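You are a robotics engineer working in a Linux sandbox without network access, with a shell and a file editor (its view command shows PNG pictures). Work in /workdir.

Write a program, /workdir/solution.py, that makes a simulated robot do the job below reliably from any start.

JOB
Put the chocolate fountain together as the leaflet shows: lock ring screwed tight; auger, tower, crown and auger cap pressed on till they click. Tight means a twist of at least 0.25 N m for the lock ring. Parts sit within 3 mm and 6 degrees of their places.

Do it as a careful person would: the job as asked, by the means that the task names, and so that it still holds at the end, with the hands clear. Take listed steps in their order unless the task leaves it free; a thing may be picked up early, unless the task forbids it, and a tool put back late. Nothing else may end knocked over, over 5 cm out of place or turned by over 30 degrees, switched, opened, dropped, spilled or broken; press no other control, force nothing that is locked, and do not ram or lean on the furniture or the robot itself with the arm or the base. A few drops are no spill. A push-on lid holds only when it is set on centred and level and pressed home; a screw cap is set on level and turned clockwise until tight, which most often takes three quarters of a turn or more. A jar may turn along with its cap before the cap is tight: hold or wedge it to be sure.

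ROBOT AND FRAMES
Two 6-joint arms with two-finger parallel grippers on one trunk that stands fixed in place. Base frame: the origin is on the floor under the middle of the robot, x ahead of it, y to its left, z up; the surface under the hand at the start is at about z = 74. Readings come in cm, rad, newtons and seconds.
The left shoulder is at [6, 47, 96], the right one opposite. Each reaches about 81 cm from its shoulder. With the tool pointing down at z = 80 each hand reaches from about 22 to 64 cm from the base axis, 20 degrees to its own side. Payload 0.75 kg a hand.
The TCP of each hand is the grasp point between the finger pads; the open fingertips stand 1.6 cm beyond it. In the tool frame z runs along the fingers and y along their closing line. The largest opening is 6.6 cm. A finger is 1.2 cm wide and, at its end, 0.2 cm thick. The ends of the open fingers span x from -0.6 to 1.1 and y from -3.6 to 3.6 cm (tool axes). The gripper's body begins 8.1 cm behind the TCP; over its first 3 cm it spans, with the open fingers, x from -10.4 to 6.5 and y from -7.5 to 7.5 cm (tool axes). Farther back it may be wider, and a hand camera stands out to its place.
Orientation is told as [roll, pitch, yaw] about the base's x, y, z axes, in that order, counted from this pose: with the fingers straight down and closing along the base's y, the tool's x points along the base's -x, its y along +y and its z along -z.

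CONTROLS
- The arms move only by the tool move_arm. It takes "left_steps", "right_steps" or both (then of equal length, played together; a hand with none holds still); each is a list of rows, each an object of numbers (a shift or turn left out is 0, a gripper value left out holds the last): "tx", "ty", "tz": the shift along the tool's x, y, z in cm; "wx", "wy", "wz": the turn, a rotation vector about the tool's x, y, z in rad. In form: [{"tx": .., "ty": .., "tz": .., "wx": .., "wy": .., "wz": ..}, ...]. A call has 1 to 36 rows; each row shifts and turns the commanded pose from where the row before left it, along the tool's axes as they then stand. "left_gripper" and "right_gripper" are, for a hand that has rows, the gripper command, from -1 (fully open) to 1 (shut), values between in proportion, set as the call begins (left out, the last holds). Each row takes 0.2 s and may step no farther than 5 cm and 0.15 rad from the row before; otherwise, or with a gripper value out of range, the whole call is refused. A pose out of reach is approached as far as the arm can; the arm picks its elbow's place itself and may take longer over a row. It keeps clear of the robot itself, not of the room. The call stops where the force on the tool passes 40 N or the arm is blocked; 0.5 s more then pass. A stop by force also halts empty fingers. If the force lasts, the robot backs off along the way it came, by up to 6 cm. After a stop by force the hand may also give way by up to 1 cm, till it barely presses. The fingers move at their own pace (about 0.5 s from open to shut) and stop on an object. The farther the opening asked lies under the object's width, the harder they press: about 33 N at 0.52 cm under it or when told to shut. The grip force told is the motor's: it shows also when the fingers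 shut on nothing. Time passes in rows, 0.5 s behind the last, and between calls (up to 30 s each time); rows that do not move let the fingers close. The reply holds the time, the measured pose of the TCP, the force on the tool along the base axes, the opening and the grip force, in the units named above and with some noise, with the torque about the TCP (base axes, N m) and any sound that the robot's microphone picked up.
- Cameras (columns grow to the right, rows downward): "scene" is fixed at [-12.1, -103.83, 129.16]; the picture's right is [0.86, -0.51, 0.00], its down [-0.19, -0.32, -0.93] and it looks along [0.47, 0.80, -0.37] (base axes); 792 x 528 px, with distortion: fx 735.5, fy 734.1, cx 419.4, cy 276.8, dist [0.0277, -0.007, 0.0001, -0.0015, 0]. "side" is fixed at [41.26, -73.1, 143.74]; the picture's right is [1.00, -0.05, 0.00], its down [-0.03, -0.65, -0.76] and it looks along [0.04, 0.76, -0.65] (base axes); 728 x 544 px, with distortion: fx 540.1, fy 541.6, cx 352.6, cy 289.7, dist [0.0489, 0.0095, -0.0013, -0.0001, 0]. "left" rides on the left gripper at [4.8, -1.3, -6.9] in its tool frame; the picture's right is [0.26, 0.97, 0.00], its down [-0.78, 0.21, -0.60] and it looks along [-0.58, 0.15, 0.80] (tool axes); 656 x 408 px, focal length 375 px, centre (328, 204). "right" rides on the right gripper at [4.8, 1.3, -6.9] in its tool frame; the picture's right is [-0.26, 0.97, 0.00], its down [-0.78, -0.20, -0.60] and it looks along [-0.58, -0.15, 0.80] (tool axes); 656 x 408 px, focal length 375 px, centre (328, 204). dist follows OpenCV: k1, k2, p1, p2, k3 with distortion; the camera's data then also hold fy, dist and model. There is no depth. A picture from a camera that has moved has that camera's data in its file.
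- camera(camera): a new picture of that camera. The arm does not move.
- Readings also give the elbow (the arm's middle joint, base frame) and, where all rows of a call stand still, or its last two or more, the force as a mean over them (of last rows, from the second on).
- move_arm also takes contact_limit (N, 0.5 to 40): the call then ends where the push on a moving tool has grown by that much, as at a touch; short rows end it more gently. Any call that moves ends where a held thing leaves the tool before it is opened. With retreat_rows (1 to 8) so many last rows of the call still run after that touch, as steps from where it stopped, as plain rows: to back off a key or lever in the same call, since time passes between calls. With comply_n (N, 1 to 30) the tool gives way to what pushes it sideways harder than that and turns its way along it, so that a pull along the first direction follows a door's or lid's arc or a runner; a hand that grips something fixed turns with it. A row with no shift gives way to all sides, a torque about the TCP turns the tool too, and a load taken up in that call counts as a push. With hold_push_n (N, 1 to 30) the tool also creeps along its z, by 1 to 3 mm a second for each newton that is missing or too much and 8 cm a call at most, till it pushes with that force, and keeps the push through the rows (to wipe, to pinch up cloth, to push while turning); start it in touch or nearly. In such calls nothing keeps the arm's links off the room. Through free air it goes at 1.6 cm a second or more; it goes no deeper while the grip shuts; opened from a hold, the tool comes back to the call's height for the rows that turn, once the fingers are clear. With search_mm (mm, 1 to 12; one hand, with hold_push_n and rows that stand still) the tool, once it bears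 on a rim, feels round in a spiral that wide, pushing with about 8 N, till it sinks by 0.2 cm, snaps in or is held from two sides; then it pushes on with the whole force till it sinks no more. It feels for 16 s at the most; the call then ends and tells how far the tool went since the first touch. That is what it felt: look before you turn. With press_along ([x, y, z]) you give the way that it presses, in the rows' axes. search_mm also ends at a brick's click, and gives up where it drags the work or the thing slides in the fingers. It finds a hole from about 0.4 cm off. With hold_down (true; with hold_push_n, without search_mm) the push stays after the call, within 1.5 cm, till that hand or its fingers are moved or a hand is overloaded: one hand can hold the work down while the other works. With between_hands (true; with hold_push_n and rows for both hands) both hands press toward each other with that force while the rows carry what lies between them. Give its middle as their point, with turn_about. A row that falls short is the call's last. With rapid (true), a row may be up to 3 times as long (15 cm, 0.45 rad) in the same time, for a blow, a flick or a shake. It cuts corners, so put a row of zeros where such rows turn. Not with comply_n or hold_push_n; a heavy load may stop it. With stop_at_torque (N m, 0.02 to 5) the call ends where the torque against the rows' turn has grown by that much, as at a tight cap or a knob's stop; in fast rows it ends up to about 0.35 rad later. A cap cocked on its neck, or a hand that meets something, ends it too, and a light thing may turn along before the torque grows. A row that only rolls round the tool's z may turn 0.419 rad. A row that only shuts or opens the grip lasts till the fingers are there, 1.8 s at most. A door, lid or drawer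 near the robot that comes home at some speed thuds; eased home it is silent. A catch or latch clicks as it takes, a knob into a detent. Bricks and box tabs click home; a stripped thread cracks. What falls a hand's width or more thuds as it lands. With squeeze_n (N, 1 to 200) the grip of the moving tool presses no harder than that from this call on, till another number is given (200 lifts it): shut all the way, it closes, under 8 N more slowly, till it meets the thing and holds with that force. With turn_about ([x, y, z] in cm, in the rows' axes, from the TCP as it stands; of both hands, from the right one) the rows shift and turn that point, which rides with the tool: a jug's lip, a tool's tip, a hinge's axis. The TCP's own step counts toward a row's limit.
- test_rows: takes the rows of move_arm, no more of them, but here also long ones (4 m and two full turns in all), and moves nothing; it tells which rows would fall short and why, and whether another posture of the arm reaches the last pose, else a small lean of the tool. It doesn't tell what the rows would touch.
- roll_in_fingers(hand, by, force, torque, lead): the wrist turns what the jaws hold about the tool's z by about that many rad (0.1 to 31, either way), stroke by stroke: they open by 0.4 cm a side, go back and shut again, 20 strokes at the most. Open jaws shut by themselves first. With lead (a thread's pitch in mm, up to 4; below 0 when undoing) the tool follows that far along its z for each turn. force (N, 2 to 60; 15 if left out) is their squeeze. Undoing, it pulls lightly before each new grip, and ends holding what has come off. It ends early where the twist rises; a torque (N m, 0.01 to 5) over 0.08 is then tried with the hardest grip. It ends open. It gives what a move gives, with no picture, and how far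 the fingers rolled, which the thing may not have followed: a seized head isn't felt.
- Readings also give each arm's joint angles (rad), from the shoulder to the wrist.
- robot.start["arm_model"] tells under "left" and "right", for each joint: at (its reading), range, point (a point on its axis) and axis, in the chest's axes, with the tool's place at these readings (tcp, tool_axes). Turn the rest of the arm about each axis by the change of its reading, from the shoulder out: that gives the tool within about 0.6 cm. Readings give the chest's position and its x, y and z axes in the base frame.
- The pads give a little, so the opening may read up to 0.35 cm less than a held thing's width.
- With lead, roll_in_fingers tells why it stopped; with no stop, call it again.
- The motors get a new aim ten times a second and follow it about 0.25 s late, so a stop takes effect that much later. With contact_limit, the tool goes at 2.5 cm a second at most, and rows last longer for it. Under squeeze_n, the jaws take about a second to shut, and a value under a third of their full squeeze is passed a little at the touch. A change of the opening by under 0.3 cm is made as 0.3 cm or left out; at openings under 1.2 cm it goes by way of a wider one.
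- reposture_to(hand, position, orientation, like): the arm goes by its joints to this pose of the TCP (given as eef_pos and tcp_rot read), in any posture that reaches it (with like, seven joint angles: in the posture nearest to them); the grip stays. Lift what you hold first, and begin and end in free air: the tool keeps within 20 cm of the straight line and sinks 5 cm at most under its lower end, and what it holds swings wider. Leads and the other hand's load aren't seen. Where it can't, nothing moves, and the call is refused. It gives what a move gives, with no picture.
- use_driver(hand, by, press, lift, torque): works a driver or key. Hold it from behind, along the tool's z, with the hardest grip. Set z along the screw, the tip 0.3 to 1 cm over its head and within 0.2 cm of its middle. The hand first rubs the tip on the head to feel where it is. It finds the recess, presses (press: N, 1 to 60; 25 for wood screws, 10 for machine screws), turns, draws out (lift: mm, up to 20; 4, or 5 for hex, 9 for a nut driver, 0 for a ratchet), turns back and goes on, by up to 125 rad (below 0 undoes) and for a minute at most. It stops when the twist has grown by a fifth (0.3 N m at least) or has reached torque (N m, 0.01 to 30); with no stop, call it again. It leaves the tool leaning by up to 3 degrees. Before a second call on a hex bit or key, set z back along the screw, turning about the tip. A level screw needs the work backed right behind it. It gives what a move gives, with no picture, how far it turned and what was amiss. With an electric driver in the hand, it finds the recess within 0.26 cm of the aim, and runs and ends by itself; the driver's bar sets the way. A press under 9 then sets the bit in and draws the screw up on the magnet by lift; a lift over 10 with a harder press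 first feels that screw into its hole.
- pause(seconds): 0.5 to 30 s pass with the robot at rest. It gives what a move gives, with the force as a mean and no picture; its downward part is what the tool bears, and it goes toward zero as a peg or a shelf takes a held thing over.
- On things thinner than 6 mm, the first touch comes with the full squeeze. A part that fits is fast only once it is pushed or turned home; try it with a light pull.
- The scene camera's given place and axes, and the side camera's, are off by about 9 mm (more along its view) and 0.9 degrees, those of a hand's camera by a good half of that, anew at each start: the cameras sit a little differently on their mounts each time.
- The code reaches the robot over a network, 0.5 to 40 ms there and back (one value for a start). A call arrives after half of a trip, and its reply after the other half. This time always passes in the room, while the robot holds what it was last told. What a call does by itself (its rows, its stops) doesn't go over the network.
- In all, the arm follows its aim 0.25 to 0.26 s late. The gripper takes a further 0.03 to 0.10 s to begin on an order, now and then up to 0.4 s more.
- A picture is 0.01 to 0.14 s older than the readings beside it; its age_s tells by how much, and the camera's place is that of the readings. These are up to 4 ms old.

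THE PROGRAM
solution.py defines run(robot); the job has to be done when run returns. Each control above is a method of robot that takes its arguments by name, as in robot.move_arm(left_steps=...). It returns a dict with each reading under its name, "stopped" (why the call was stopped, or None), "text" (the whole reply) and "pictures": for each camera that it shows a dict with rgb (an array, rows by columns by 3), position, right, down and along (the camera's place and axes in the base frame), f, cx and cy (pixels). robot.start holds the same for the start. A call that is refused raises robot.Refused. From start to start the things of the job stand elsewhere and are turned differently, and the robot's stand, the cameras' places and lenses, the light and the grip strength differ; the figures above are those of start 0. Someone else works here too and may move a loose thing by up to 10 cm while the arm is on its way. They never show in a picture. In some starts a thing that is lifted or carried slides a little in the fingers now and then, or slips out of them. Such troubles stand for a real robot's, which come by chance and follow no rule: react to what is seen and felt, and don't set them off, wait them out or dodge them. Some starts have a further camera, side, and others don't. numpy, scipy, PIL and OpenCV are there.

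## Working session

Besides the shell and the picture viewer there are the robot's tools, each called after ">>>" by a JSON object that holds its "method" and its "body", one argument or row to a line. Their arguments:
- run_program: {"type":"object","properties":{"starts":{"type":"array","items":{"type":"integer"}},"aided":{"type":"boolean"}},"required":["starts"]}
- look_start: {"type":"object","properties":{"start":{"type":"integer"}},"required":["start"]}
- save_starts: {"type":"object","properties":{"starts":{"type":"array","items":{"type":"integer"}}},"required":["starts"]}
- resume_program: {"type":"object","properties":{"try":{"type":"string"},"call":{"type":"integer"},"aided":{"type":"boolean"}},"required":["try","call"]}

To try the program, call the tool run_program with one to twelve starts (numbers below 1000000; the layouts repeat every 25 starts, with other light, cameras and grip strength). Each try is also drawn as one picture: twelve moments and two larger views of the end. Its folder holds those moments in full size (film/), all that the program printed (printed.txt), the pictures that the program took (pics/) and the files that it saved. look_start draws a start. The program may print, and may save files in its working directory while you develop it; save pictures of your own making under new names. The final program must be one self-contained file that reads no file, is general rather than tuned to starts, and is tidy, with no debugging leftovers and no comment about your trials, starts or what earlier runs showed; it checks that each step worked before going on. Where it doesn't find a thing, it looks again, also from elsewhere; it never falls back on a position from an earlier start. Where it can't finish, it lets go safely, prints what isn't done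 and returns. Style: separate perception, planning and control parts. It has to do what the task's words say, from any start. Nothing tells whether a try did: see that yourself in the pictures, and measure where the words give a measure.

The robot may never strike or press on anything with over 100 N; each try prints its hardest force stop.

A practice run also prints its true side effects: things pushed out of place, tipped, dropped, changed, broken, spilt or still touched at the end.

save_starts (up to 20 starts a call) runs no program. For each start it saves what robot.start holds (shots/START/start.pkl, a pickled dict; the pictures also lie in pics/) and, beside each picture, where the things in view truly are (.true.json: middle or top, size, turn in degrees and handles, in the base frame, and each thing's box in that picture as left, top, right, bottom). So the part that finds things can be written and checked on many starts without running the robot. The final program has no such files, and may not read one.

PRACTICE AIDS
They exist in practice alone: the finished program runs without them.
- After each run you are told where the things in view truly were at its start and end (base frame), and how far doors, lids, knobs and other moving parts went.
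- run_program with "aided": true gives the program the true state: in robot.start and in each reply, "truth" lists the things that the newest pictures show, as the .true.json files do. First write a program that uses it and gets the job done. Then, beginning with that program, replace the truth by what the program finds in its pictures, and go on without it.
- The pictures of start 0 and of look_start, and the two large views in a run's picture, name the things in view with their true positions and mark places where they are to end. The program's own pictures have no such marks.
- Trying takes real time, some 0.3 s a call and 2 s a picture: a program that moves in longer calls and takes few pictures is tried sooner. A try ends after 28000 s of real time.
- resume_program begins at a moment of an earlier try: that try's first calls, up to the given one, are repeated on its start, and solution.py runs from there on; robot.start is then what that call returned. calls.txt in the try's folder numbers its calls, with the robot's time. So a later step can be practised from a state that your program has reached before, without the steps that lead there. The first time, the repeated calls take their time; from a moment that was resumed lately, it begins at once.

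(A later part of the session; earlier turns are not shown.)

```bash
cd /workdir; ls; ls src dev runs; wc -l src/*.py; cat src/1_base.py
```

```text
dev
pics
runs
shots
solution.py
src
start0
dev:
_sol.py
build.py
bundle.pkl
bundle.py
colstat.py
data.py
e1.py
e2.py
e3.py
e4.py
e5.py
fingerfit.py
fingers.pkl
kin1.py
kin2.py
kit.py
ov0.png
ov1.png
overview.py
rec.py
sheet.py
t1.py
t2.py
t3.py
tools.py
v.png
v2.png
v3.png
vis.py
x1.py

runs:
003_start0
004_start0
005_start0
005_start2
005_start25
006_start0
007_start0
008_start0
008_start1
008_start10
008_start11
008_start13
008_start2
008_start3
008_start4
008_start5
008_start6
008_start7
008_start8

src:
1_base.py
2_perception.py
4_control.py
  327 src/1_base.py
  602 src/2_perception.py
  163 src/4_control.py
 1092 total
"""Puts the chocolate fountain together with two arms.

Perception  fits the parts' outlines to the hand cameras' pictures. One Kalman filter holds
            the parts' poses and the errors of both arms, which it learns along the way.
Planning    picks grasps, viewpoints and paths that are in reach and clear of everything.
Control     moves the soft arms joint by joint against their friction, and presses.
Job         goes through the leaflet's steps and checks each before it begins the next.

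Lengths are in cm, angles in rad, and poses are 4 x 4 matrices in the base frame.
"""
import itertools
from dataclasses import dataclass

import cv2
import numpy as np
from scipy.ndimage import distance_transform_edt
from scipy.spatial import cKDTree
from scipy.spatial.transform import Rotation

TABLE = 74.0
HANDS = ("left", "right")
SIDE = {"left": 1.0, "right": -1.0}
OTHER = {"left": "right", "right": "left"}
X, Y, Z = np.eye(3)
DOWNWARD = np.diag([-1.0, 1.0, -1.0])
DEG = np.pi / 180


class Setback(Exception):
    """A step went wrong in a way that a fresh attempt may mend."""


# ======================================================================================
# Geometry
# ======================================================================================

def norm(v):
    return float(np.linalg.norm(v))


def unit(v):
    return np.asarray(v, float) / np.linalg.norm(v, axis=-1, keepdims=True)


def skew(v):
    return np.array([[0, -v[2], v[1]], [v[2], 0, -v[0]], [-v[1], v[0], 0]])


def rotation(vector):
    return cv2.Rodrigues(np.asarray(vector, float))[0]


def rotation_vector(matrix):
    return Rotation.from_matrix(matrix).as_rotvec()


def rotation_onto(a, b):
    """The smallest rotation that takes direction a to direction b."""
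    axis = skew(a) @ b
    if norm(axis) < 1e-9:
        return np.eye(3) if a @ b > 0 else rotation(np.pi * unit(skew(a) @ [0.6, 0.8, 0.1]))
    return rotation(unit(axis) * np.arctan2(norm(axis), a @ b))


def frame(position=(0, 0, 0), axes=np.eye(3)):
    pose = np.eye(4)
    pose[:3, :3], pose[:3, 3] = axes, position
    return pose


def inverse(pose):
    return frame(-pose[:3, 3] @ pose[:3, :3], pose[:3, :3].T)


def apply(pose, points):
    return np.asarray(points) @ pose[:3, :3].T + pose[:3, 3]


def shifted(pose, shift):
    return frame(pose[:3, 3] + shift, pose[:3, :3])


def nudged(pose, change):
    """The pose shifted by change[:3] and turned about its own origin by change[3:]."""
    return frame(pose[:3, 3] + change[:3], rotation(change[3:]) @ pose[:3, :3])


def difference(pose, other):
    """The change that takes other to pose."""
    return np.r_[pose[:3, 3] - other[:3, 3], rotation_vector(pose[:3, :3] @ other[:3, :3].T)]


def leaning(azimuth, tilt):
    """Tool axes that lean from straight down toward an azimuth, the hand camera underneath."""
    return rotation(azimuth * Z) @ rotation(-tilt * Y) @ DOWNWARD


def circles(outline, count):
    """Points on the circles that (radius, height) pairs sweep about the z axis."""
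    angle = np.arange(count) * 2 * np.pi / count
    return np.array([(r * np.cos(a), r * np.sin(a), z) for r, z in outline for a in angle])


# ======================================================================================
# The parts
# ======================================================================================

class Shape:
    """A turned part. Its outline runs clockwise as (radius, height, shows as a crease)."""

    CELL = 0.1

    def __init__(self, colour, outline, bulk=0.0):
        outline = np.array(outline, float)
        self.colour, self.bulk = colour, bulk
        self.corners, self.creases = outline[:, :2], outline[:, 2] > 0
        self.sides = np.roll(self.corners, -1, 0) - self.corners
        self.normals = unit(self.sides[:, ::-1] * [-1, 1])
        self.radius, self.height = self.corners.max(0)
        self.middle = Z * self.height / 2
        self.size = np.hypot(self.radius, self.height / 2)
        skin = np.array([corner + side * u for corner, side in zip(self.corners, self.sides)
                         for u in np.arange(0, 1, 1.5 / max(norm(side), 1.5))])
        self.surface = circles(skin + [bulk, 0], int(6 + 2 * self.radius))
        areas = np.cumsum(np.linalg.norm(self.sides, axis=1) * (self.corners[:, 0] + self.sides[:, 0] / 2))
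        side, u = np.divmod(np.interp(np.arange(0.5, 80) / 80, np.r_[0, areas / areas[-1]], range(len(areas) + 1)), 1)
        side, angle = side.astype(int), np.arange(80) * 2.4
        r, z = (self.corners[side] + u[:, None] * self.sides[side] - 0.12 * self.normals[side]).T
        self.inside = np.c_[r * np.cos(angle), r * np.sin(angle), z]
        self.hull = circles(cv2.convexHull(self.corners.astype(np.float32))[:, 0] + [bulk, 0], 16)
        solid = np.ones((450, 220), np.uint8)
        cv2.fillPoly(solid, [np.round((self.corners + [0, 12]) / self.CELL).astype(np.int32)], 0)
        self.distances = distance_transform_edt(solid) * self.CELL - bulk

    def distance(self, points):
        """Distance from points in the part's frame to the part."""
        column = np.minimum(np.hypot(points[:, 0], points[:, 1]) / self.CELL + 0.5, 219)
        row = np.clip((points[:, 2] + 12) / self.CELL + 0.5, 0, 449)
        return self.distances[row.astype(int), column.astype(int)]

    def contour(self, eye, spacing):
        """Points and tangents of the silhouettes and creases that face an eye."""
        reach, azimuth = np.hypot(eye[0], eye[1]) + 1e-9, np.arctan2(eye[1], eye[0])
        rows = []
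        for i, (r, z) in enumerate(self.corners):
            before, after = self.normals[i - 1], self.normals[i]
            if r > 0:
                angle = np.linspace(0, 2 * np.pi, max(12, int(2 * np.pi * r / spacing)), endpoint=False)
                first, second = (n[0] * (reach * np.cos(angle) - r) + n[1] * (eye[2] - z) > 0
                                 for n in (before, after))
                convex = before[0] * after[1] < before[1] * after[0]
                keep = ((first != second) & convex) | (first & second & self.creases[i])
                rows += [(r, z, a, 0, 0, 1) for a in angle[keep]]
            grazing = (after[0] * r - after[1] * (eye[2] - z)) / (max(after[0], 1e-9) * reach)
            if after[0] > 0.05 and abs(grazing) < 1:
                count = int(norm(self.sides[i]) / spacing)
                rows += [(*(self.corners[i] + self.sides[i] * (k + 0.5) / count),
                          sign * np.arccos(grazing), after[1], -after[0], 0)
                         for k in range(count) for sign in (1, -1)]
        r, z, angle, outward, upward, around = np.array(rows).reshape(-1, 6).T
        cos, sin = np.cos(angle + azimuth), np.sin(angle + azimuth)
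        return (np.c_[r * cos, r * sin, z],
                np.c_[outward * cos - around * sin, outward * sin + around * cos, upward])

    def hides(self, points, eye, skip):
        """Whether the part lies between each point and the eye, all in its frame."""
        length = np.linalg.norm(eye - points, axis=1, keepdims=True)
        ray = (eye - points) / length
        nr, nz = self.normals.T
        level = (self.normals * self.corners).sum(1)
        start, rate = level - nz * points[:, 2:], -nz * ray[:, 2:]
        a = nr ** 2 * (ray[:, :2] ** 2).sum(1)[:, None] - rate ** 2
        b = nr ** 2 * (ray[:, :2] * points[:, :2]).sum(1)[:, None] - start * rate
        c = nr ** 2 * (points[:, :2] ** 2).sum(1)[:, None] - start ** 2
        root = np.sqrt(np.maximum(b * b - a * c, 0))
        hidden = np.zeros(len(points), bool)
        for sign in (1, -1):
            t = (sign * root - b) / np.where(abs(a) < 1e-12, 1e-12, a)
            r = np.hypot(points[:, :1] + t * ray[:, :1], points[:, 1:2] + t * ray[:, 1:2])
            z = points[:, 2:] + t * ray[:, 2:]
            along = ((r - self.corners[:, 0]) * self.sides[:, 0]
                     + (z - self.corners[:, 1]) * self.sides[:, 1]) / (self.sides ** 2).sum(1)
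            hidden |= ((t > skip) & (t < length) & (along >= 0) & (along <= 1)
                       & (abs(nr * r + nz * z - level) < 1e-4)).any(1)
        return hidden


def tier(bore, collar, height, dome):
    return Shape("steel", [(bore, dome[0][1] - 0.25, 1), (bore, height, 1), (collar, height, 1),
                           (collar, dome[0][1], 1), *[(r, z, 0) for r, z in dome[1:]],
                           (dome[0][0], 0, 1), (dome[0][0] - 0.3, 0, 0)])


SHAPES = {
    "base": Shape("maroon", [(0, 8.7, 0), (0.5, 8.7, 0), (0.5, 9.89, 1), (0.62, 10, 0), (0.97, 10, 1),
                             (1.07, 9.88, 1), (1.07, 8.72, 1), (1.42, 8.72, 0), (1.48, 8.59, 0),
                             (1.48, 6.17, 1), (5.38, 6.17, 1), (5.38, 5.85, 0), (6.45, 5.53, 0),
                             (6.84, 5.07, 0), (6.98, 4.17, 0), (7.4, 0.52, 0), (7.25, 0, 0), (0, 0, 0)]),
    "basin": Shape("steel", [(1.57, 0, 1), (1.57, 0.41, 1), (5.5, 0.41, 1), (8.53, 2.6, 1),
                             (8.53, 4, 1), (8.8, 4, 1), (8.8, 2.39, 1), (5.52, 0, 1)]),
    "large tier": tier(2.14, 2.51, 3.5, [(6.81, 2.37), (3.3, 2.24), (4.2, 2.0), (5.3, 1.6), (6.2, 0.92)]),
    "medium tier": tier(1.82, 2.19, 3.1, [(5.36, 1.97), (2.8, 1.88), (3.4, 1.7), (4.2, 1.34), (4.92, 0.75)]),
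    "small tier": tier(1.5, 1.86, 2.7, [(4.02, 1.6), (2.25, 1.53), (2.7, 1.37), (3.25, 1.06), (3.72, 0.6)]),
    "tower": Shape("steel", [(1.13, 0, 1), (1.13, 13.5, 1), (1.45, 13.46, 1), (1.45, 10.83, 1),
                             (1.76, 10.82, 1), (1.76, 7.54, 1), (2.08, 7.53, 1), (2.08, 4.06, 1),
                             (2.42, 4.05, 1), (2.42, 0, 1)]),
    "crown": Shape("gold", [(1.52, 0, 1), (1.52, 0.96, 0), (1.14, 0.96, 1), (1.14, 1.32, 1), (2.44, 1.82, 1),
                            (2.44, 2.6, 1), (2.68, 2.6, 1), (2.68, 1.7, 1), (1.8, 1.15, 1), (1.8, 0, 1)]),
    "lock ring": Shape("black", [(1.53, 0, 1), (1.53, 1.4, 1), (2.46, 1.4, 1), (2.46, 0, 1)]),
    "sealing ring": Shape("red", [(1.6, 0, 1), (1.6, 0.8, 1), (2.27, 0.8, 1), (2.27, 0, 1)]),
    "auger cap": Shape("black", [(0, 1.8, 0), (0.99, 1.8, 0), (1.15, 1.69, 0), (1.21, 1.55, 0),
                                 (1.21, 0, 1), (0, 0, 0)]),
    "block": Shape("gold", [(0, 1.8, 0), (3, 1.8, 0), (3, 0, 0), (0, 0, 0)], bulk=1.2),
    "auger": Shape("steel", [(0, 16.6, 0), (0.38, 16.6, 0), (0.38, 14.3, 0), (0.42, 14.25, 0),
                             (0.42, 0, 0), (0, 0, 0)], bulk=0.55),
}


# ======================================================================================
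# The robot's build
# ======================================================================================

FOCAL, CENTRE, PICTURE = 375.1, np.array([327.5, 203.5]), (408, 656)
OPENING = 6.6
FINGERTIP = 1.6
FINGER_EDGES = np.array([[(-1.94, 0.485, -3.27), (-0.16, -0.012, 1.59)],
                         [(-0.16, -0.01, 1.59), (0.8, -0.015, 1.59)],
                         [(0.805, 0.206, 1.59), (1.583, 1.887, -2.27)]])
FINGER = np.array([[(-0.16, 0, 1.6), (0.8, 0, 1.6), (0.8, 0.2, 1.6), (-0.16, 0.2, 1.6)],
                   [(-2.6, 0.6, -5), (3.2, 0.6, -5), (2.2, 3.0, -5), (-2.0, 3.0, -5)]])


def slab(x, y, z):
    return np.array([[(x[0], y[0], level), (x[1], y[0], level), (x[1], y[1], level), (x[0], y[1], level)]
                     for level in z], float)


GRIPPER = [slab((-2.6, 3.0), (-6.3, 6.3), (-5, -8)), slab((-2.8, 2.8), (-7.5, 7.5), (-8, -11.3)),
           slab((4.0, 6.5), (-2.6, 2.6), (-6.2, -9.5)), slab((-11, -6), (-2.6, 2.6), (-9.5, -13.6)),
           slab((-6, 3.2), (-3, 3), (-11.3, -14.5)), slab((-3, 3), (-3.2, 3.2), (-14.5, -22))]


def fingers(width):
    return [FINGER * [1, side, 1] + side * Y * width / 2 for side in (1, -1)]


def shell(solid, spacing):
    """Points that cover a solid given as two facing quadrilaterals."""
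    def steps(a, b):
        return np.linspace(0, 1, int(norm(a - b) / spacing) + 2)
    points = []
    for u in steps(solid[0, 0], solid[1, 0]):
        a, b, c, d = solid[0] + u * (solid[1] - solid[0])
        points += [a + v * (b - a) + w * (d - a + v * (a - b + c - d))
                   for v in steps(a, b) for w in steps(a, d) if {u, v, w} & {0, 1}]
    return np.array(points)


GRIPPER_POINTS = np.vstack([shell(solid, 2.6) for solid in GRIPPER])
FINGER_POINTS = shell(FINGER, 1.3)


def nominal_mount(hand):
    """The hand camera's pose in the tool's frame, as drawn."""
    along = unit([-0.577, 0.1528 * SIDE[hand], 0.8023])
    right = unit([0.256 * SIDE[hand], 0.9667, 0])
    return frame([4.8, -1.3 * SIDE[hand], -6.9], np.array([right, np.cross(along, right), along]).T)


class Chain:
    """Kinematics of one arm."""

    UPPER_ARM, FOREARM, HAND = np.array([5.955, 0, 30.0]), 30.0, 19.97
    LOW = np.array([-3.054, -1.815, 0.22, -3.054, -1.83, -3.054])
    HIGH = np.array([3.054, 1.22, 3.1, 3.054, 2.19, 3.054])
    FLANGE = rotation(np.pi / 2 * Y)

    def __init__(self, hand, start):
        self.side = SIDE[hand]
        self.shoulder = np.add(start["chest position"], start["arm_model"][hand]["point"][1])

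    def forward(self, q):
        """The tool's pose, and each joint's place and axis."""
        waist = rotation(-self.side * q[0] * Z)
        elbow = self.shoulder + waist @ rotation(q[1] * Y) @ self.UPPER_ARM
        forearm = waist @ rotation((q[1] + q[2] - np.pi / 2) * Y) @ rotation(-self.side * q[3] * X)
        wrist = elbow + forearm[:, 0] * self.FOREARM
        hand = forearm @ rotation(q[4] * Y) @ rotation(-self.side * q[5] * X)
        places = np.array([self.shoulder, self.shoulder, elbow, elbow, wrist, wrist])
        axes = np.array([-self.side * Z, waist[:, 1], waist[:, 1], -self.side * forearm[:, 0],
                         forearm[:, 1], -self.side * hand[:, 0]])
        return frame(wrist + hand[:, 0] * self.HAND, hand @ self.FLANGE), places, axes

    def jacobian(self, q, point=None):
        pose, places, axes = self.forward(q)
        point = pose[:3, 3] if point is None else point
        return np.vstack([np.cross(axes, point - places).T, axes.T])

    def solutions(self, pose):
        """The joint angles that give a pose, for either way of bending the wrist."""
        wrist = pose[:3, 3] - pose[:3, 2] * self.HAND - self.shoulder
        upper, offset = norm(self.UPPER_ARM), np.arctan2(self.UPPER_ARM[0], self.UPPER_ARM[2])
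        cos = (wrist @ wrist - upper ** 2 - self.FOREARM ** 2) / (2 * upper * self.FOREARM)
        if abs(cos) > 1:
            return []
        azimuth, bend = np.arctan2(wrist[1], wrist[0]), np.arccos(cos)
        lift = (np.pi / 2 - np.arctan2(wrist[2], norm(wrist[:2])) - offset
                - np.arctan2(self.FOREARM * np.sin(bend), upper + self.FOREARM * cos))
        forearm = rotation(azimuth * Z) @ rotation((lift + bend + offset - np.pi / 2) * Y)
        m = forearm.T @ pose[:3, :3] @ self.FLANGE.T
        return [np.array([-self.side * azimuth, lift, bend + offset,
                          -self.side * np.arctan2(s * m[1, 0], -s * m[2, 0]),
                          s * np.arccos(np.clip(m[0, 0], -1, 1)),
                          -self.side * np.arctan2(s * m[0, 1], s * m[0, 2])]) for s in (1, -1)]

    def refined(self, q, pose):
        """Rounded joint readings, made to agree with the finer reading of the tool's pose."""
        scale = np.array([1, 1, 1, 20, 20, 20])
        for _ in range(2):
            jacobian = self.jacobian(q) * scale[:, None]
            error = difference(pose, self.forward(q)[0]) * scale
            q = q + np.linalg.solve(jacobian.T @ jacobian + np.eye(6), jacobian.T @ error)
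        return q

    def azimuth(self, point):
        return np.arctan2(point[1] - self.shoulder[1], point[0] - self.shoulder[0])
```

```bash
cd /workdir; cat src/2_perception.py | head -420
```

```text
# ======================================================================================
# Perception
# ======================================================================================

def pixels(points):
    """Where points in the camera's frame lie in its picture."""
    return points[..., :2] / np.maximum(points[..., 2:], 0.2) * FOCAL + CENTRE


def pixel_jacobian(points, pivot):
    """How those pixels move when the points are shifted, or turned about a pivot."""
    x, y, z = points.T
    shift = FOCAL * np.stack([np.c_[1 / z, 0 * z, -x / z ** 2], np.c_[0 * z, 1 / z, -y / z ** 2]], 1)
    return np.concatenate([shift, np.cross((points - pivot)[:, None], shift)], 2)


def lookup(image, uv):
    """The image's values at pixels; zero outside of it."""
    u, v = np.round(uv[..., 0]).astype(int), np.round(uv[..., 1]).astype(int)
    inside = (u >= 0) & (v >= 0) & (u < PICTURE[1]) & (v < PICTURE[0])
    return image[np.where(inside, v, 0), np.where(inside, u, 0)] * inside


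def blur(image, sigma):
    return cv2.GaussianBlur(image, (0, 0), sigma)


class Image:
    """A picture's edges and colours."""

    BINS = 8

    def __init__(self, rgb):
        level = np.log(rgb.astype(np.float32) + 25)
        red, green, blue = np.moveaxis(level, 2, 0)
        self.features = np.dstack([blur(level.mean(2), 0.8), 2 * blur(green - red, 1.1),
                                   2 * blur(green - blue, 1.1)])
        gx, gy = (cv2.Sobel(blur(self.features, 0.8), -1, *order) / 8 for order in ((1, 0), (0, 1)))
        xx, xy, yy = (gx * gx).sum(2), (gx * gy).sum(2), (gy * gy).sum(2)
        angles = np.arange(self.BINS, dtype=np.float32) * np.float32(np.pi / self.BINS)
        across = np.sqrt([abs(np.cos(a) ** 2 * xx + np.sin(2 * a) * xy + np.sin(a) ** 2 * yy) for a in angles])
        strength = np.maximum(across - np.roll(across, self.BINS // 2, 0), 0)
        self.edges = np.float16(strength / (strength + 0.025))
        self.colours = self._colours(rgb)

    def _colours(self, rgb):
        light, over_red, over_blue = np.moveaxis(self.features, 2, 0) / np.array([1, 2, 2])[:, None, None]
        greenness, warmth = over_red + over_blue, over_blue - over_red
        green = (greenness > 0.17) & (abs(warmth) < 0.22) & (light > 4.4)
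        if green.sum() < 2000:
            green = light > 4.4
        usual, cast, bright = (np.median(v[green]) if green.any() else 0 for v in (greenness, warmth, light))
        floor = np.where(rgb[..., 1] > 250, 0.07, np.clip(usual - 0.1, 0.11, 0.2))
        table = (greenness > floor) & (abs(warmth - cast) < 0.1) & (light > bright - 0.95)
        table = cv2.morphologyEx(table.astype(np.uint8), cv2.MORPH_OPEN, np.ones((3, 3), np.uint8)) > 0
        warm = warmth - cast > 0.17
        return {"table": table, "steel": ~table & ~warm & (light > bright - 0.9),
                "black": ~warm & (light < bright - 0.45), "red": warm & (over_red < -0.35),
                "maroon": warm & (over_red < -0.05) & (over_blue < 0.25), "gold": warm & (over_blue > 0.17)}

    def edge_score(self, uv, normals):
        """How well sets of points (last but one axis) lie on edges across their normals."""
        bins = np.round(np.arctan2(normals[:, 1], normals[:, 0]) * self.BINS / np.pi).astype(int) % self.BINS
        u = np.clip(uv[..., 0] + 0.5, 0, PICTURE[1] - 1).astype(int)
        v = np.clip(uv[..., 1] + 0.5, 0, PICTURE[0] - 1).astype(int)
        return self.edges[bins, v, u].mean(-1, dtype=np.float32)

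    def nearest_edges(self, uv, normals, width):
        """Offsets along the normals to the likeliest edges, and those edges' strengths."""
        offsets = np.arange(-np.ceil(1.7 * width) - 2, np.ceil(1.7 * width) + 3)
        profile = 0
        for along in (-1.5, 0, 1.5):
            at = np.float32((uv + along * normals[:, ::-1] * [-1, 1])[:, None] + offsets[:, None] * normals[:, None])
            profile += cv2.remap(self.features, at[..., 0], at[..., 1], cv2.INTER_LINEAR,
                                 borderMode=cv2.BORDER_REPLICATE) / 3
        slope = np.linalg.norm(profile[:, 2:] - profile[:, :-2], axis=2)
        before, peak, after, offsets = slope[:, :-2], slope[:, 1:-1], slope[:, 2:], offsets[2:-2]
        score = (np.minimum(peak, 0.15 + 0.1 * peak) * (peak >= before) * (peak >= after)
                 * np.exp(-0.5 * (offsets / width) ** 2))
        best = np.arange(len(uv)), score.argmax(1)
        fine = 0.5 * (before - after)[best] / ((before - 2 * peak + after)[best] - 1e-9)
        return offsets[best[1]] + np.clip(fine, -0.6, 0.6), peak[best] * (score[best] > 0)


@dataclass
class Fit:
    """A model laid on a picture: its pose in the camera's frame and how well that is known."""
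    pose: np.ndarray
    information: np.ndarray
    pull: np.ndarray
    quality: float
    count: int


def fit_edges(trace, start, spread):
    """Moves a model from a start pose, within its spread, onto the edges of pictures.

    trace(pose) gives, for each picture, the model's edge points and tangents in the camera's frame.
    """
    def sample(pose):
        found = []
        for image, points, tangents in trace(pose):
            jacobian = pixel_jacobian(points, pose[:3, 3])
            along = np.einsum("nij,nj->ni", jacobian[..., :3], tangents) + 1e-9
            normals = unit(along[:, ::-1] * [1, -1])
            found.append((image, pixels(points), normals, jacobian, np.einsum("ni,nij->nj", normals, jacobian),
                          np.maximum(1, 0.035 * FOCAL / points[:, 2])))
        return found if sum(len(item[1]) for item in found) >= 16 else None

    def search(found):
        slopes = np.vstack([item[4] for item in found]) @ root
        _, sizes, directions = np.linalg.svd(slopes / np.sqrt(len(slopes)), full_matrices=False)
        step = max(1.8, (np.prod(np.maximum(6 * sizes[:3], 2)) / 12000) ** (1 / 3))
        grid = np.array(list(itertools.product(*(np.arange(-(3 * s // step), 3 * s // step + 1) * step / s
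                                                 for s in sizes[:3] + 1e-9))))
        changes = np.float32(grid @ directions[:3] @ root.T)
        score = -0.004 * (grid ** 2).sum(1)
        for image, uv, normals, jacobian, _, _ in found:
            few = slice(None, None, len(uv) // 90 + 1)
            moves = (changes @ np.float32(jacobian[few]).reshape(-1, 6).T).reshape(len(grid), -1, 2)
            score += image.edge_score(np.float32(uv[few]) + moves, normals[few]) * len(uv) / len(slopes)
        return changes[score.argmax()].astype(float)

    root = np.linalg.cholesky(spread + 1e-12 * np.eye(6))
    stiffness, change = np.linalg.inv(root @ root.T), np.zeros(6)
    for width in (None, 3, 2, 1.5, 1.2):
        pose = nudged(start, change)
        found = sample(pose)
        if found is None:
            return None
        if width is None:
            change = search(found)
            continue
        slopes, slack = (np.concatenate([item[k] for item in found]) for k in (4, 5))
        offsets, strengths = np.hstack([image.nearest_edges(uv, normals, width * np.sqrt(np.median(slack)))
                                        for image, uv, normals, *_ in found])
        trust = np.minimum(strengths / 0.1, 1) * (strengths > 0.03) * min(2, 160 / len(slopes))
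        step = np.zeros(6)
        for _ in range(4):
            weights = trust / (1 + ((slopes @ step - offsets) / (0.4 * width * slack)) ** 2)
            information, pull = slopes.T @ (slopes * weights[:, None]), slopes.T @ (weights * offsets)
            step = np.linalg.solve(information + stiffness, pull - stiffness @ change)
        change = change + step
    matched = (abs(slopes @ step - offsets) < slack) & (strengths > 0.04)
    return Fit(nudged(start, change), information, pull - information @ step, matched.mean(), len(slopes))


def measure_mount(hand, shots):
    """The hand camera's pose in the tool's frame, from the fingers in (image, opening) pairs."""
    def trace(tool):
        for image, width in shots:
            points, tangents = [], []
            for side, (a, b) in itertools.product((1, -1), FINGER_EDGES):
                a, b = (end * [1, side, 1] + side * Y * width / 2 for end in (a, b))
                along = np.linspace(0.12, 0.88, 8) if norm(b - a) < 2 else np.linspace(0.04, 0.96, 22)
                points.append(a + along[:, None] * (b - a))
                tangents.append(np.tile(unit(b - a), (len(along), 1)))
            points, tangents = apply(tool, np.vstack(points)), np.vstack(tangents) @ tool[:3, :3].T
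            inside = (abs(pixels(points) - CENTRE) < CENTRE - 4).all(1)
            yield image, points[inside], tangents[inside]

    nominal = inverse(nominal_mount(hand))
    lever = np.block([[np.eye(3), -skew(nominal[:3, 3])], [np.zeros((3, 3)), np.eye(3)]])
    spread = lever @ np.diag([0.4, 0.4, 0.7, 0.007, 0.007, 0.007]) ** 2 @ lever.T
    starts = [shifted(nominal, [0, 0, depth]) for depth in (0, -1, 1, -2, 2)]
    best = max(filter(None, (fit_edges(trace, start, spread) for start in starts)), key=lambda fit: fit.quality)
    return inverse(best.pose), best.quality


class Model:
    """Kalman filter over the errors of both arms and the poses of the parts.

    An arm's errors are its joints' offsets, its foot's shift and tilt, an offset of the tool and
    some play that changes as it moves. A part rides on the table (None), on a hand or on the base.
    """

    ARM = np.r_[[0.03] * 6, [0.35] * 3, [0.005] * 2, [0.1] * 3, [0.003] * 3, [0.04] * 3, [0.0015] * 3]

    def __init__(self, chains):
        self.chains = chains
        self.mounts = {hand: nominal_mount(hand) for hand in HANDS}
        self.slots = {hand: np.arange(23) + 23 * i for i, hand in enumerate(HANDS)}
        self.slots.update({name: np.arange(6) + 46 + 6 * i for i, name in enumerate(SHAPES)})
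        self.state = np.zeros(46 + 6 * len(SHAPES))
        self.covariance = np.zeros((len(self.state),) * 2)
        self.parents, self.anchors, self.joints = {}, {}, {}
        for hand in HANDS:
            self.reset(hand, np.diag(self.ARM ** 2))

    def reset(self, name, covariance):
        slot = self.slots[name]
        self.covariance[slot], self.covariance[:, slot] = 0, 0
        self.loosen(name, covariance)

    def loosen(self, name, covariance):
        self.covariance[np.ix_(self.slots[name], self.slots[name])] += covariance

    def moved_to(self, joints):
        """Takes note of new joint readings; what was known of the play fades with the way gone."""
        for hand, q in joints.items():
            kept = np.exp(-norm(q - self.joints.get(hand, q)) / 0.3)
            play = self.slots[hand][17:]
            self.state[play] *= kept
            self.covariance[play] *= kept
            self.covariance[:, play] *= kept
            self.loosen(hand, np.diag((1 - kept ** 2) * (self.ARM * np.r_[[0.01] * 17, [1] * 6]) ** 2))
        self.joints = dict(joints)

    def _errors(self, hand):
        e, shoulder = self.state[self.slots[hand]], self.chains[hand].shoulder
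        foot = nudged(frame(shoulder), np.r_[e[6:11], 0]) @ frame(-shoulder)
        return e[:6], foot, nudged(frame(), e[11:17] + e[17:])

    def arm(self, hand, q):
        """The tool's true pose and the joints' places at joint readings q."""
        offsets, foot, tool = self._errors(hand)
        pose, places, _ = self.chains[hand].forward(q + offsets)
        return foot @ pose @ tool, apply(foot, places)

    def tool(self, hand):
        return self.arm(hand, self.joints[hand])[0]

    def camera(self, hand):
        return self.tool(hand) @ self.mounts[hand]

    def postures(self, hand, pose):
        """The joint readings within the limits at which the tool truly has a pose."""
        offsets, foot, tool = self._errors(hand)
        found = [q - offsets for q in self.chains[hand].solutions(inverse(foot) @ pose @ inverse(tool))]
        return [q for q in found if (q > Chain.LOW + 0.03).all() and (q < Chain.HIGH - 0.03).all()]

    def _frame_of(self, parent):
        return frame() if parent is None else self.tool(parent) if parent in HANDS else self.pose(parent)

    def local(self, name):
        return nudged(self.anchors[name], self.state[self.slots[name]])

    def pose(self, name):
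        return self._frame_of(self.parents[name]) @ self.local(name)

    def place(self, name, parent, pose, covariance):
        self.parents[name], self.anchors[name] = parent, inverse(self._frame_of(parent)) @ pose
        self.state[self.slots[name]] = 0
        self.reset(name, covariance)

    def held(self, hand):
        return next((name for name, parent in self.parents.items() if parent == hand), None)

    def _twists(self, name):
        """How a hand or a part moves with the state, as twists about the base frame's origin."""
        def about(origin, axes):
            return np.block([[axes, skew(origin) @ axes], [np.zeros((3, 3)), axes]])

        twists = np.zeros((6, len(self.state)))
        if name in HANDS:
            chain, tool = self.chains[name], self.tool(name)
            q = self.joints[name] + self.state[self.slots[name][:6]]
            at_tool = about(tool[:3, 3], tool[:3, :3])
            twists[:, self.slots[name]] = np.hstack([chain.jacobian(q, np.zeros(3)),
                                                     about(chain.shoulder, np.eye(3))[:, :5], at_tool, at_tool])
        elif name is not None:
            twists += self._twists(self.parents[name])
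            twists[:, self.slots[name]] = about(self.pose(name)[:3, 3], self._frame_of(self.parents[name])[:3, :3])
        return twists

    def sight(self, hand, name):
        """A part's pose in a hand camera's frame, and its derivative by the state."""
        camera, pose = self.camera(hand), self.pose(name)
        back = camera[:3, :3].T
        convert = np.block([[back, -back @ skew(pose[:3, 3])], [np.zeros((3, 3)), back]])
        return inverse(camera) @ pose, convert @ (self._twists(name) - self._twists(hand))

    def absorb(self, hand, name, fit, disturbance):
        """Takes a fit in. If it shows that the part was disturbed, first widens the part's spread."""
        ray, depth = unit(fit.pose[:3, 3]), norm(fit.pose[:3, 3])
        floor = np.diag([0.008] * 3 + [0.002] * 3) ** 2
        floor[:3, :3] += np.outer(ray, ray) * (0.002 * depth) ** 2
        soften = np.linalg.inv(np.eye(6) + fit.information @ floor)
        information, pull = soften @ fit.information, soften @ fit.pull

        def linearise():
            pose, slopes = self.sight(hand, name)
            return np.r_[pose[:3, 3] - fit.pose[:3, 3], skew(fit.pose[:3, 2]) @ pose[:3, 2]], slopes

        def surprise(spread):
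            blend, force = np.eye(6) + information @ spread, pull - information @ error
            return np.linalg.slogdet(blend)[1] - force @ spread @ np.linalg.solve(blend, force)

        error, slopes = linearise()
        spread, own = slopes @ self.covariance @ slopes.T, slopes[:, self.slots[name]]
        disturbed = surprise(spread) > surprise(spread + own @ disturbance @ own.T) + 8
        if disturbed:
            self.loosen(name, disturbance)
        before = self.state.copy()
        for _ in range(3):
            error, slopes = linearise()
            gain = self.covariance @ slopes.T
            gain = gain @ np.linalg.inv(np.eye(6) + information @ slopes @ gain)
            self.state = before + gain @ (pull - information @ (error - slopes @ (self.state - before)))
        self.covariance -= gain @ information @ slopes @ self.covariance
        self.covariance = (self.covariance + self.covariance.T) / 2
        return disturbed


class Terrain:
    """Upper bounds on the height of whatever else stands about, carved out by sights of bare table."""

    CORNER, CELLS, LEVELS = np.array([-10.0, -80.0, TABLE]), (105, 160), 50
    DECK_EDGE, DECK_HEIGHT, NEAR_EDGE = 21.5, 9.5, 28

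    def __init__(self):
        self.cells = np.moveaxis(np.indices(self.CELLS), 0, 2) + self.CORNER[:2]
        self.heights = np.full(self.CELLS, float(self.LEVELS))
        x, y = np.moveaxis(self.cells, 2, 0)
        self.heights[(x < self.NEAR_EDGE) & (abs(y) < 61)] = 0
        self.deck = (x < self.DECK_EDGE) * self.DECK_HEIGHT
        self.field = None

    def carve(self, camera, bare):
        bare = cv2.erode(bare.astype(np.uint8), np.ones((3, 3), np.uint8)) > 0
        for level in (0, 1, 2, 3, 4, 6, 8, 10, 13, 16, 20, 24):
            higher = self.heights > level
            points = apply(inverse(camera), np.c_[self.cells[higher], np.full(higher.sum(), TABLE + level)])
            free = lookup(bare, pixels(points)) & (points[:, 2] > 1)
            self.heights[higher] = np.where(free, level, self.heights[higher])
        self.field = None

    def clear_around(self, points):
        near = cKDTree(points[:, :2]).query(self.cells, distance_upper_bound=3)[0] < 3
        self.heights[near], self.field = 0, None

    def distance(self, points):
        if self.field is None:
            heights = self.heights.copy()
            for i in range(1, len(heights)):  # the leaflet leans away from the robot
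                heights[i] = np.minimum(heights[i], heights[i - 1] + 2.5)
            heights = np.maximum(cv2.morphologyEx(heights, cv2.MORPH_OPEN, np.ones((2, 2), np.uint8)), self.deck)
            self.field = distance_transform_edt(np.arange(1, self.LEVELS + 1) > heights[..., None])
        index = np.clip(np.round(points - self.CORNER), 0, np.array(self.field.shape) - 1).astype(int)
        return self.field[tuple(index.T)]


@dataclass
class View:
    """A hand camera's picture with the readings that go with it."""
    hand: str
    image: Image
    joints: dict
    widths: dict


def spread_of(shift, turn):
    return np.diag(np.r_[np.broadcast_to(shift, 3), np.broadcast_to(turn, 3)] ** 2.0)


def spacing_for(name, pose):
    """How far apart to sample a part's edges at a pose in the camera's frame."""
    return max(norm(apply(pose, SHAPES[name].middle)), 6) * (3 + SHAPES[name].radius / 2) / FOCAL


def resting_poses(name, toppled):
    """The ways in which a part may lie on the table, at the table's origin."""
    shape = SHAPES[name]
    lying = {"tower": (96 * DEG, 2.2), "auger": (np.pi / 2, 0.95)}.get(name, (np.pi / 2, shape.radius))
    standing = [frame(Z * TABLE)]
    turned_over = [frame(Z * (TABLE + shape.height), DOWNWARD)]
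    on_side = [frame(Z * (TABLE + lying[1]), rotation(yaw * Z) @ rotation(lying[0] * Y)) @ frame(-shape.middle)
               for yaw in np.arange(0, 360, 10 if shape.height > 10 else 30) * DEG]
    if shape.height > 10 and name != "base":
        return on_side + standing * (name == "tower" and toppled)
    if toppled and name in ("auger cap", "crown"):
        return standing + turned_over + on_side
    return standing


class Scene:
    """Keeps the model and the terrain up to date from pictures."""

    GOOD = 0.55

    def __init__(self, chains):
        self.model, self.terrain = Model(chains), Terrain()
        self.doubtful = set()

    def robot_solids(self, hand, width):
        tool, places = self.model.arm(hand, self.model.joints[hand])
        forearm = frame(places[4], rotation_onto(Z, unit(places[2] - places[4])))
        return ([apply(tool, solid) for solid in fingers(width) + GRIPPER]
                + [apply(forearm, slab((-3.2, 3.2), (-3.2, 3.2), (-2, 32)))])

    def unblocked(self, view):
        """The pixels that neither hand covers."""
        into_camera = inverse(self.model.camera(view.hand))
        own = [apply(self.model.tool(view.hand), solid) for solid in fingers(view.widths[view.hand])]
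        mask = np.zeros(PICTURE, np.uint8)
        for solid in own + self.robot_solids(OTHER[view.hand], view.widths[OTHER[view.hand]]):
            near, far = apply(into_camera, solid)
            points = np.vstack([near + u * (far - near) for u in np.linspace(0, 1, 21)])
            uv = np.clip(pixels(points[points[:, 2] > 0.8]), -5000, 5000)
            if len(uv) > 2:
                cv2.fillConvexPoly(mask, cv2.convexHull(np.round(uv).astype(np.int32)), 1)
        mask[:2], mask[-2:], mask[:, :2], mask[:, -2:] = 1, 1, 1, 1
        return cv2.dilate(mask, np.ones((9, 9), np.uint8)) == 0

    def tracer(self, view, name, free):
        """A function that gives a part's visible edges at a pose in the camera's frame."""
        shape, into_camera = SHAPES[name], inverse(self.model.camera(view.hand))
        others = [(SHAPES[other], into_camera @ self.model.pose(other))
                  for other in self.model.parents if other != name and other not in self.doubtful]

        def trace(pose):
            eye = inverse(pose)[:3, 3]
            points, tangents = shape.contour(eye, spacing_for(name, pose))
            inside = apply(pose, points)
            keep = lookup(free, pixels(inside)) & (inside[:, 2] > 1)
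            keep[keep] = ~shape.hides(points[keep], eye, 0.15)
            rays = unit(inside)
            for other, place in others:
                near = keep & (np.linalg.norm(rays @ skew(apply(place, other.middle)), axis=1) < other.size)
```

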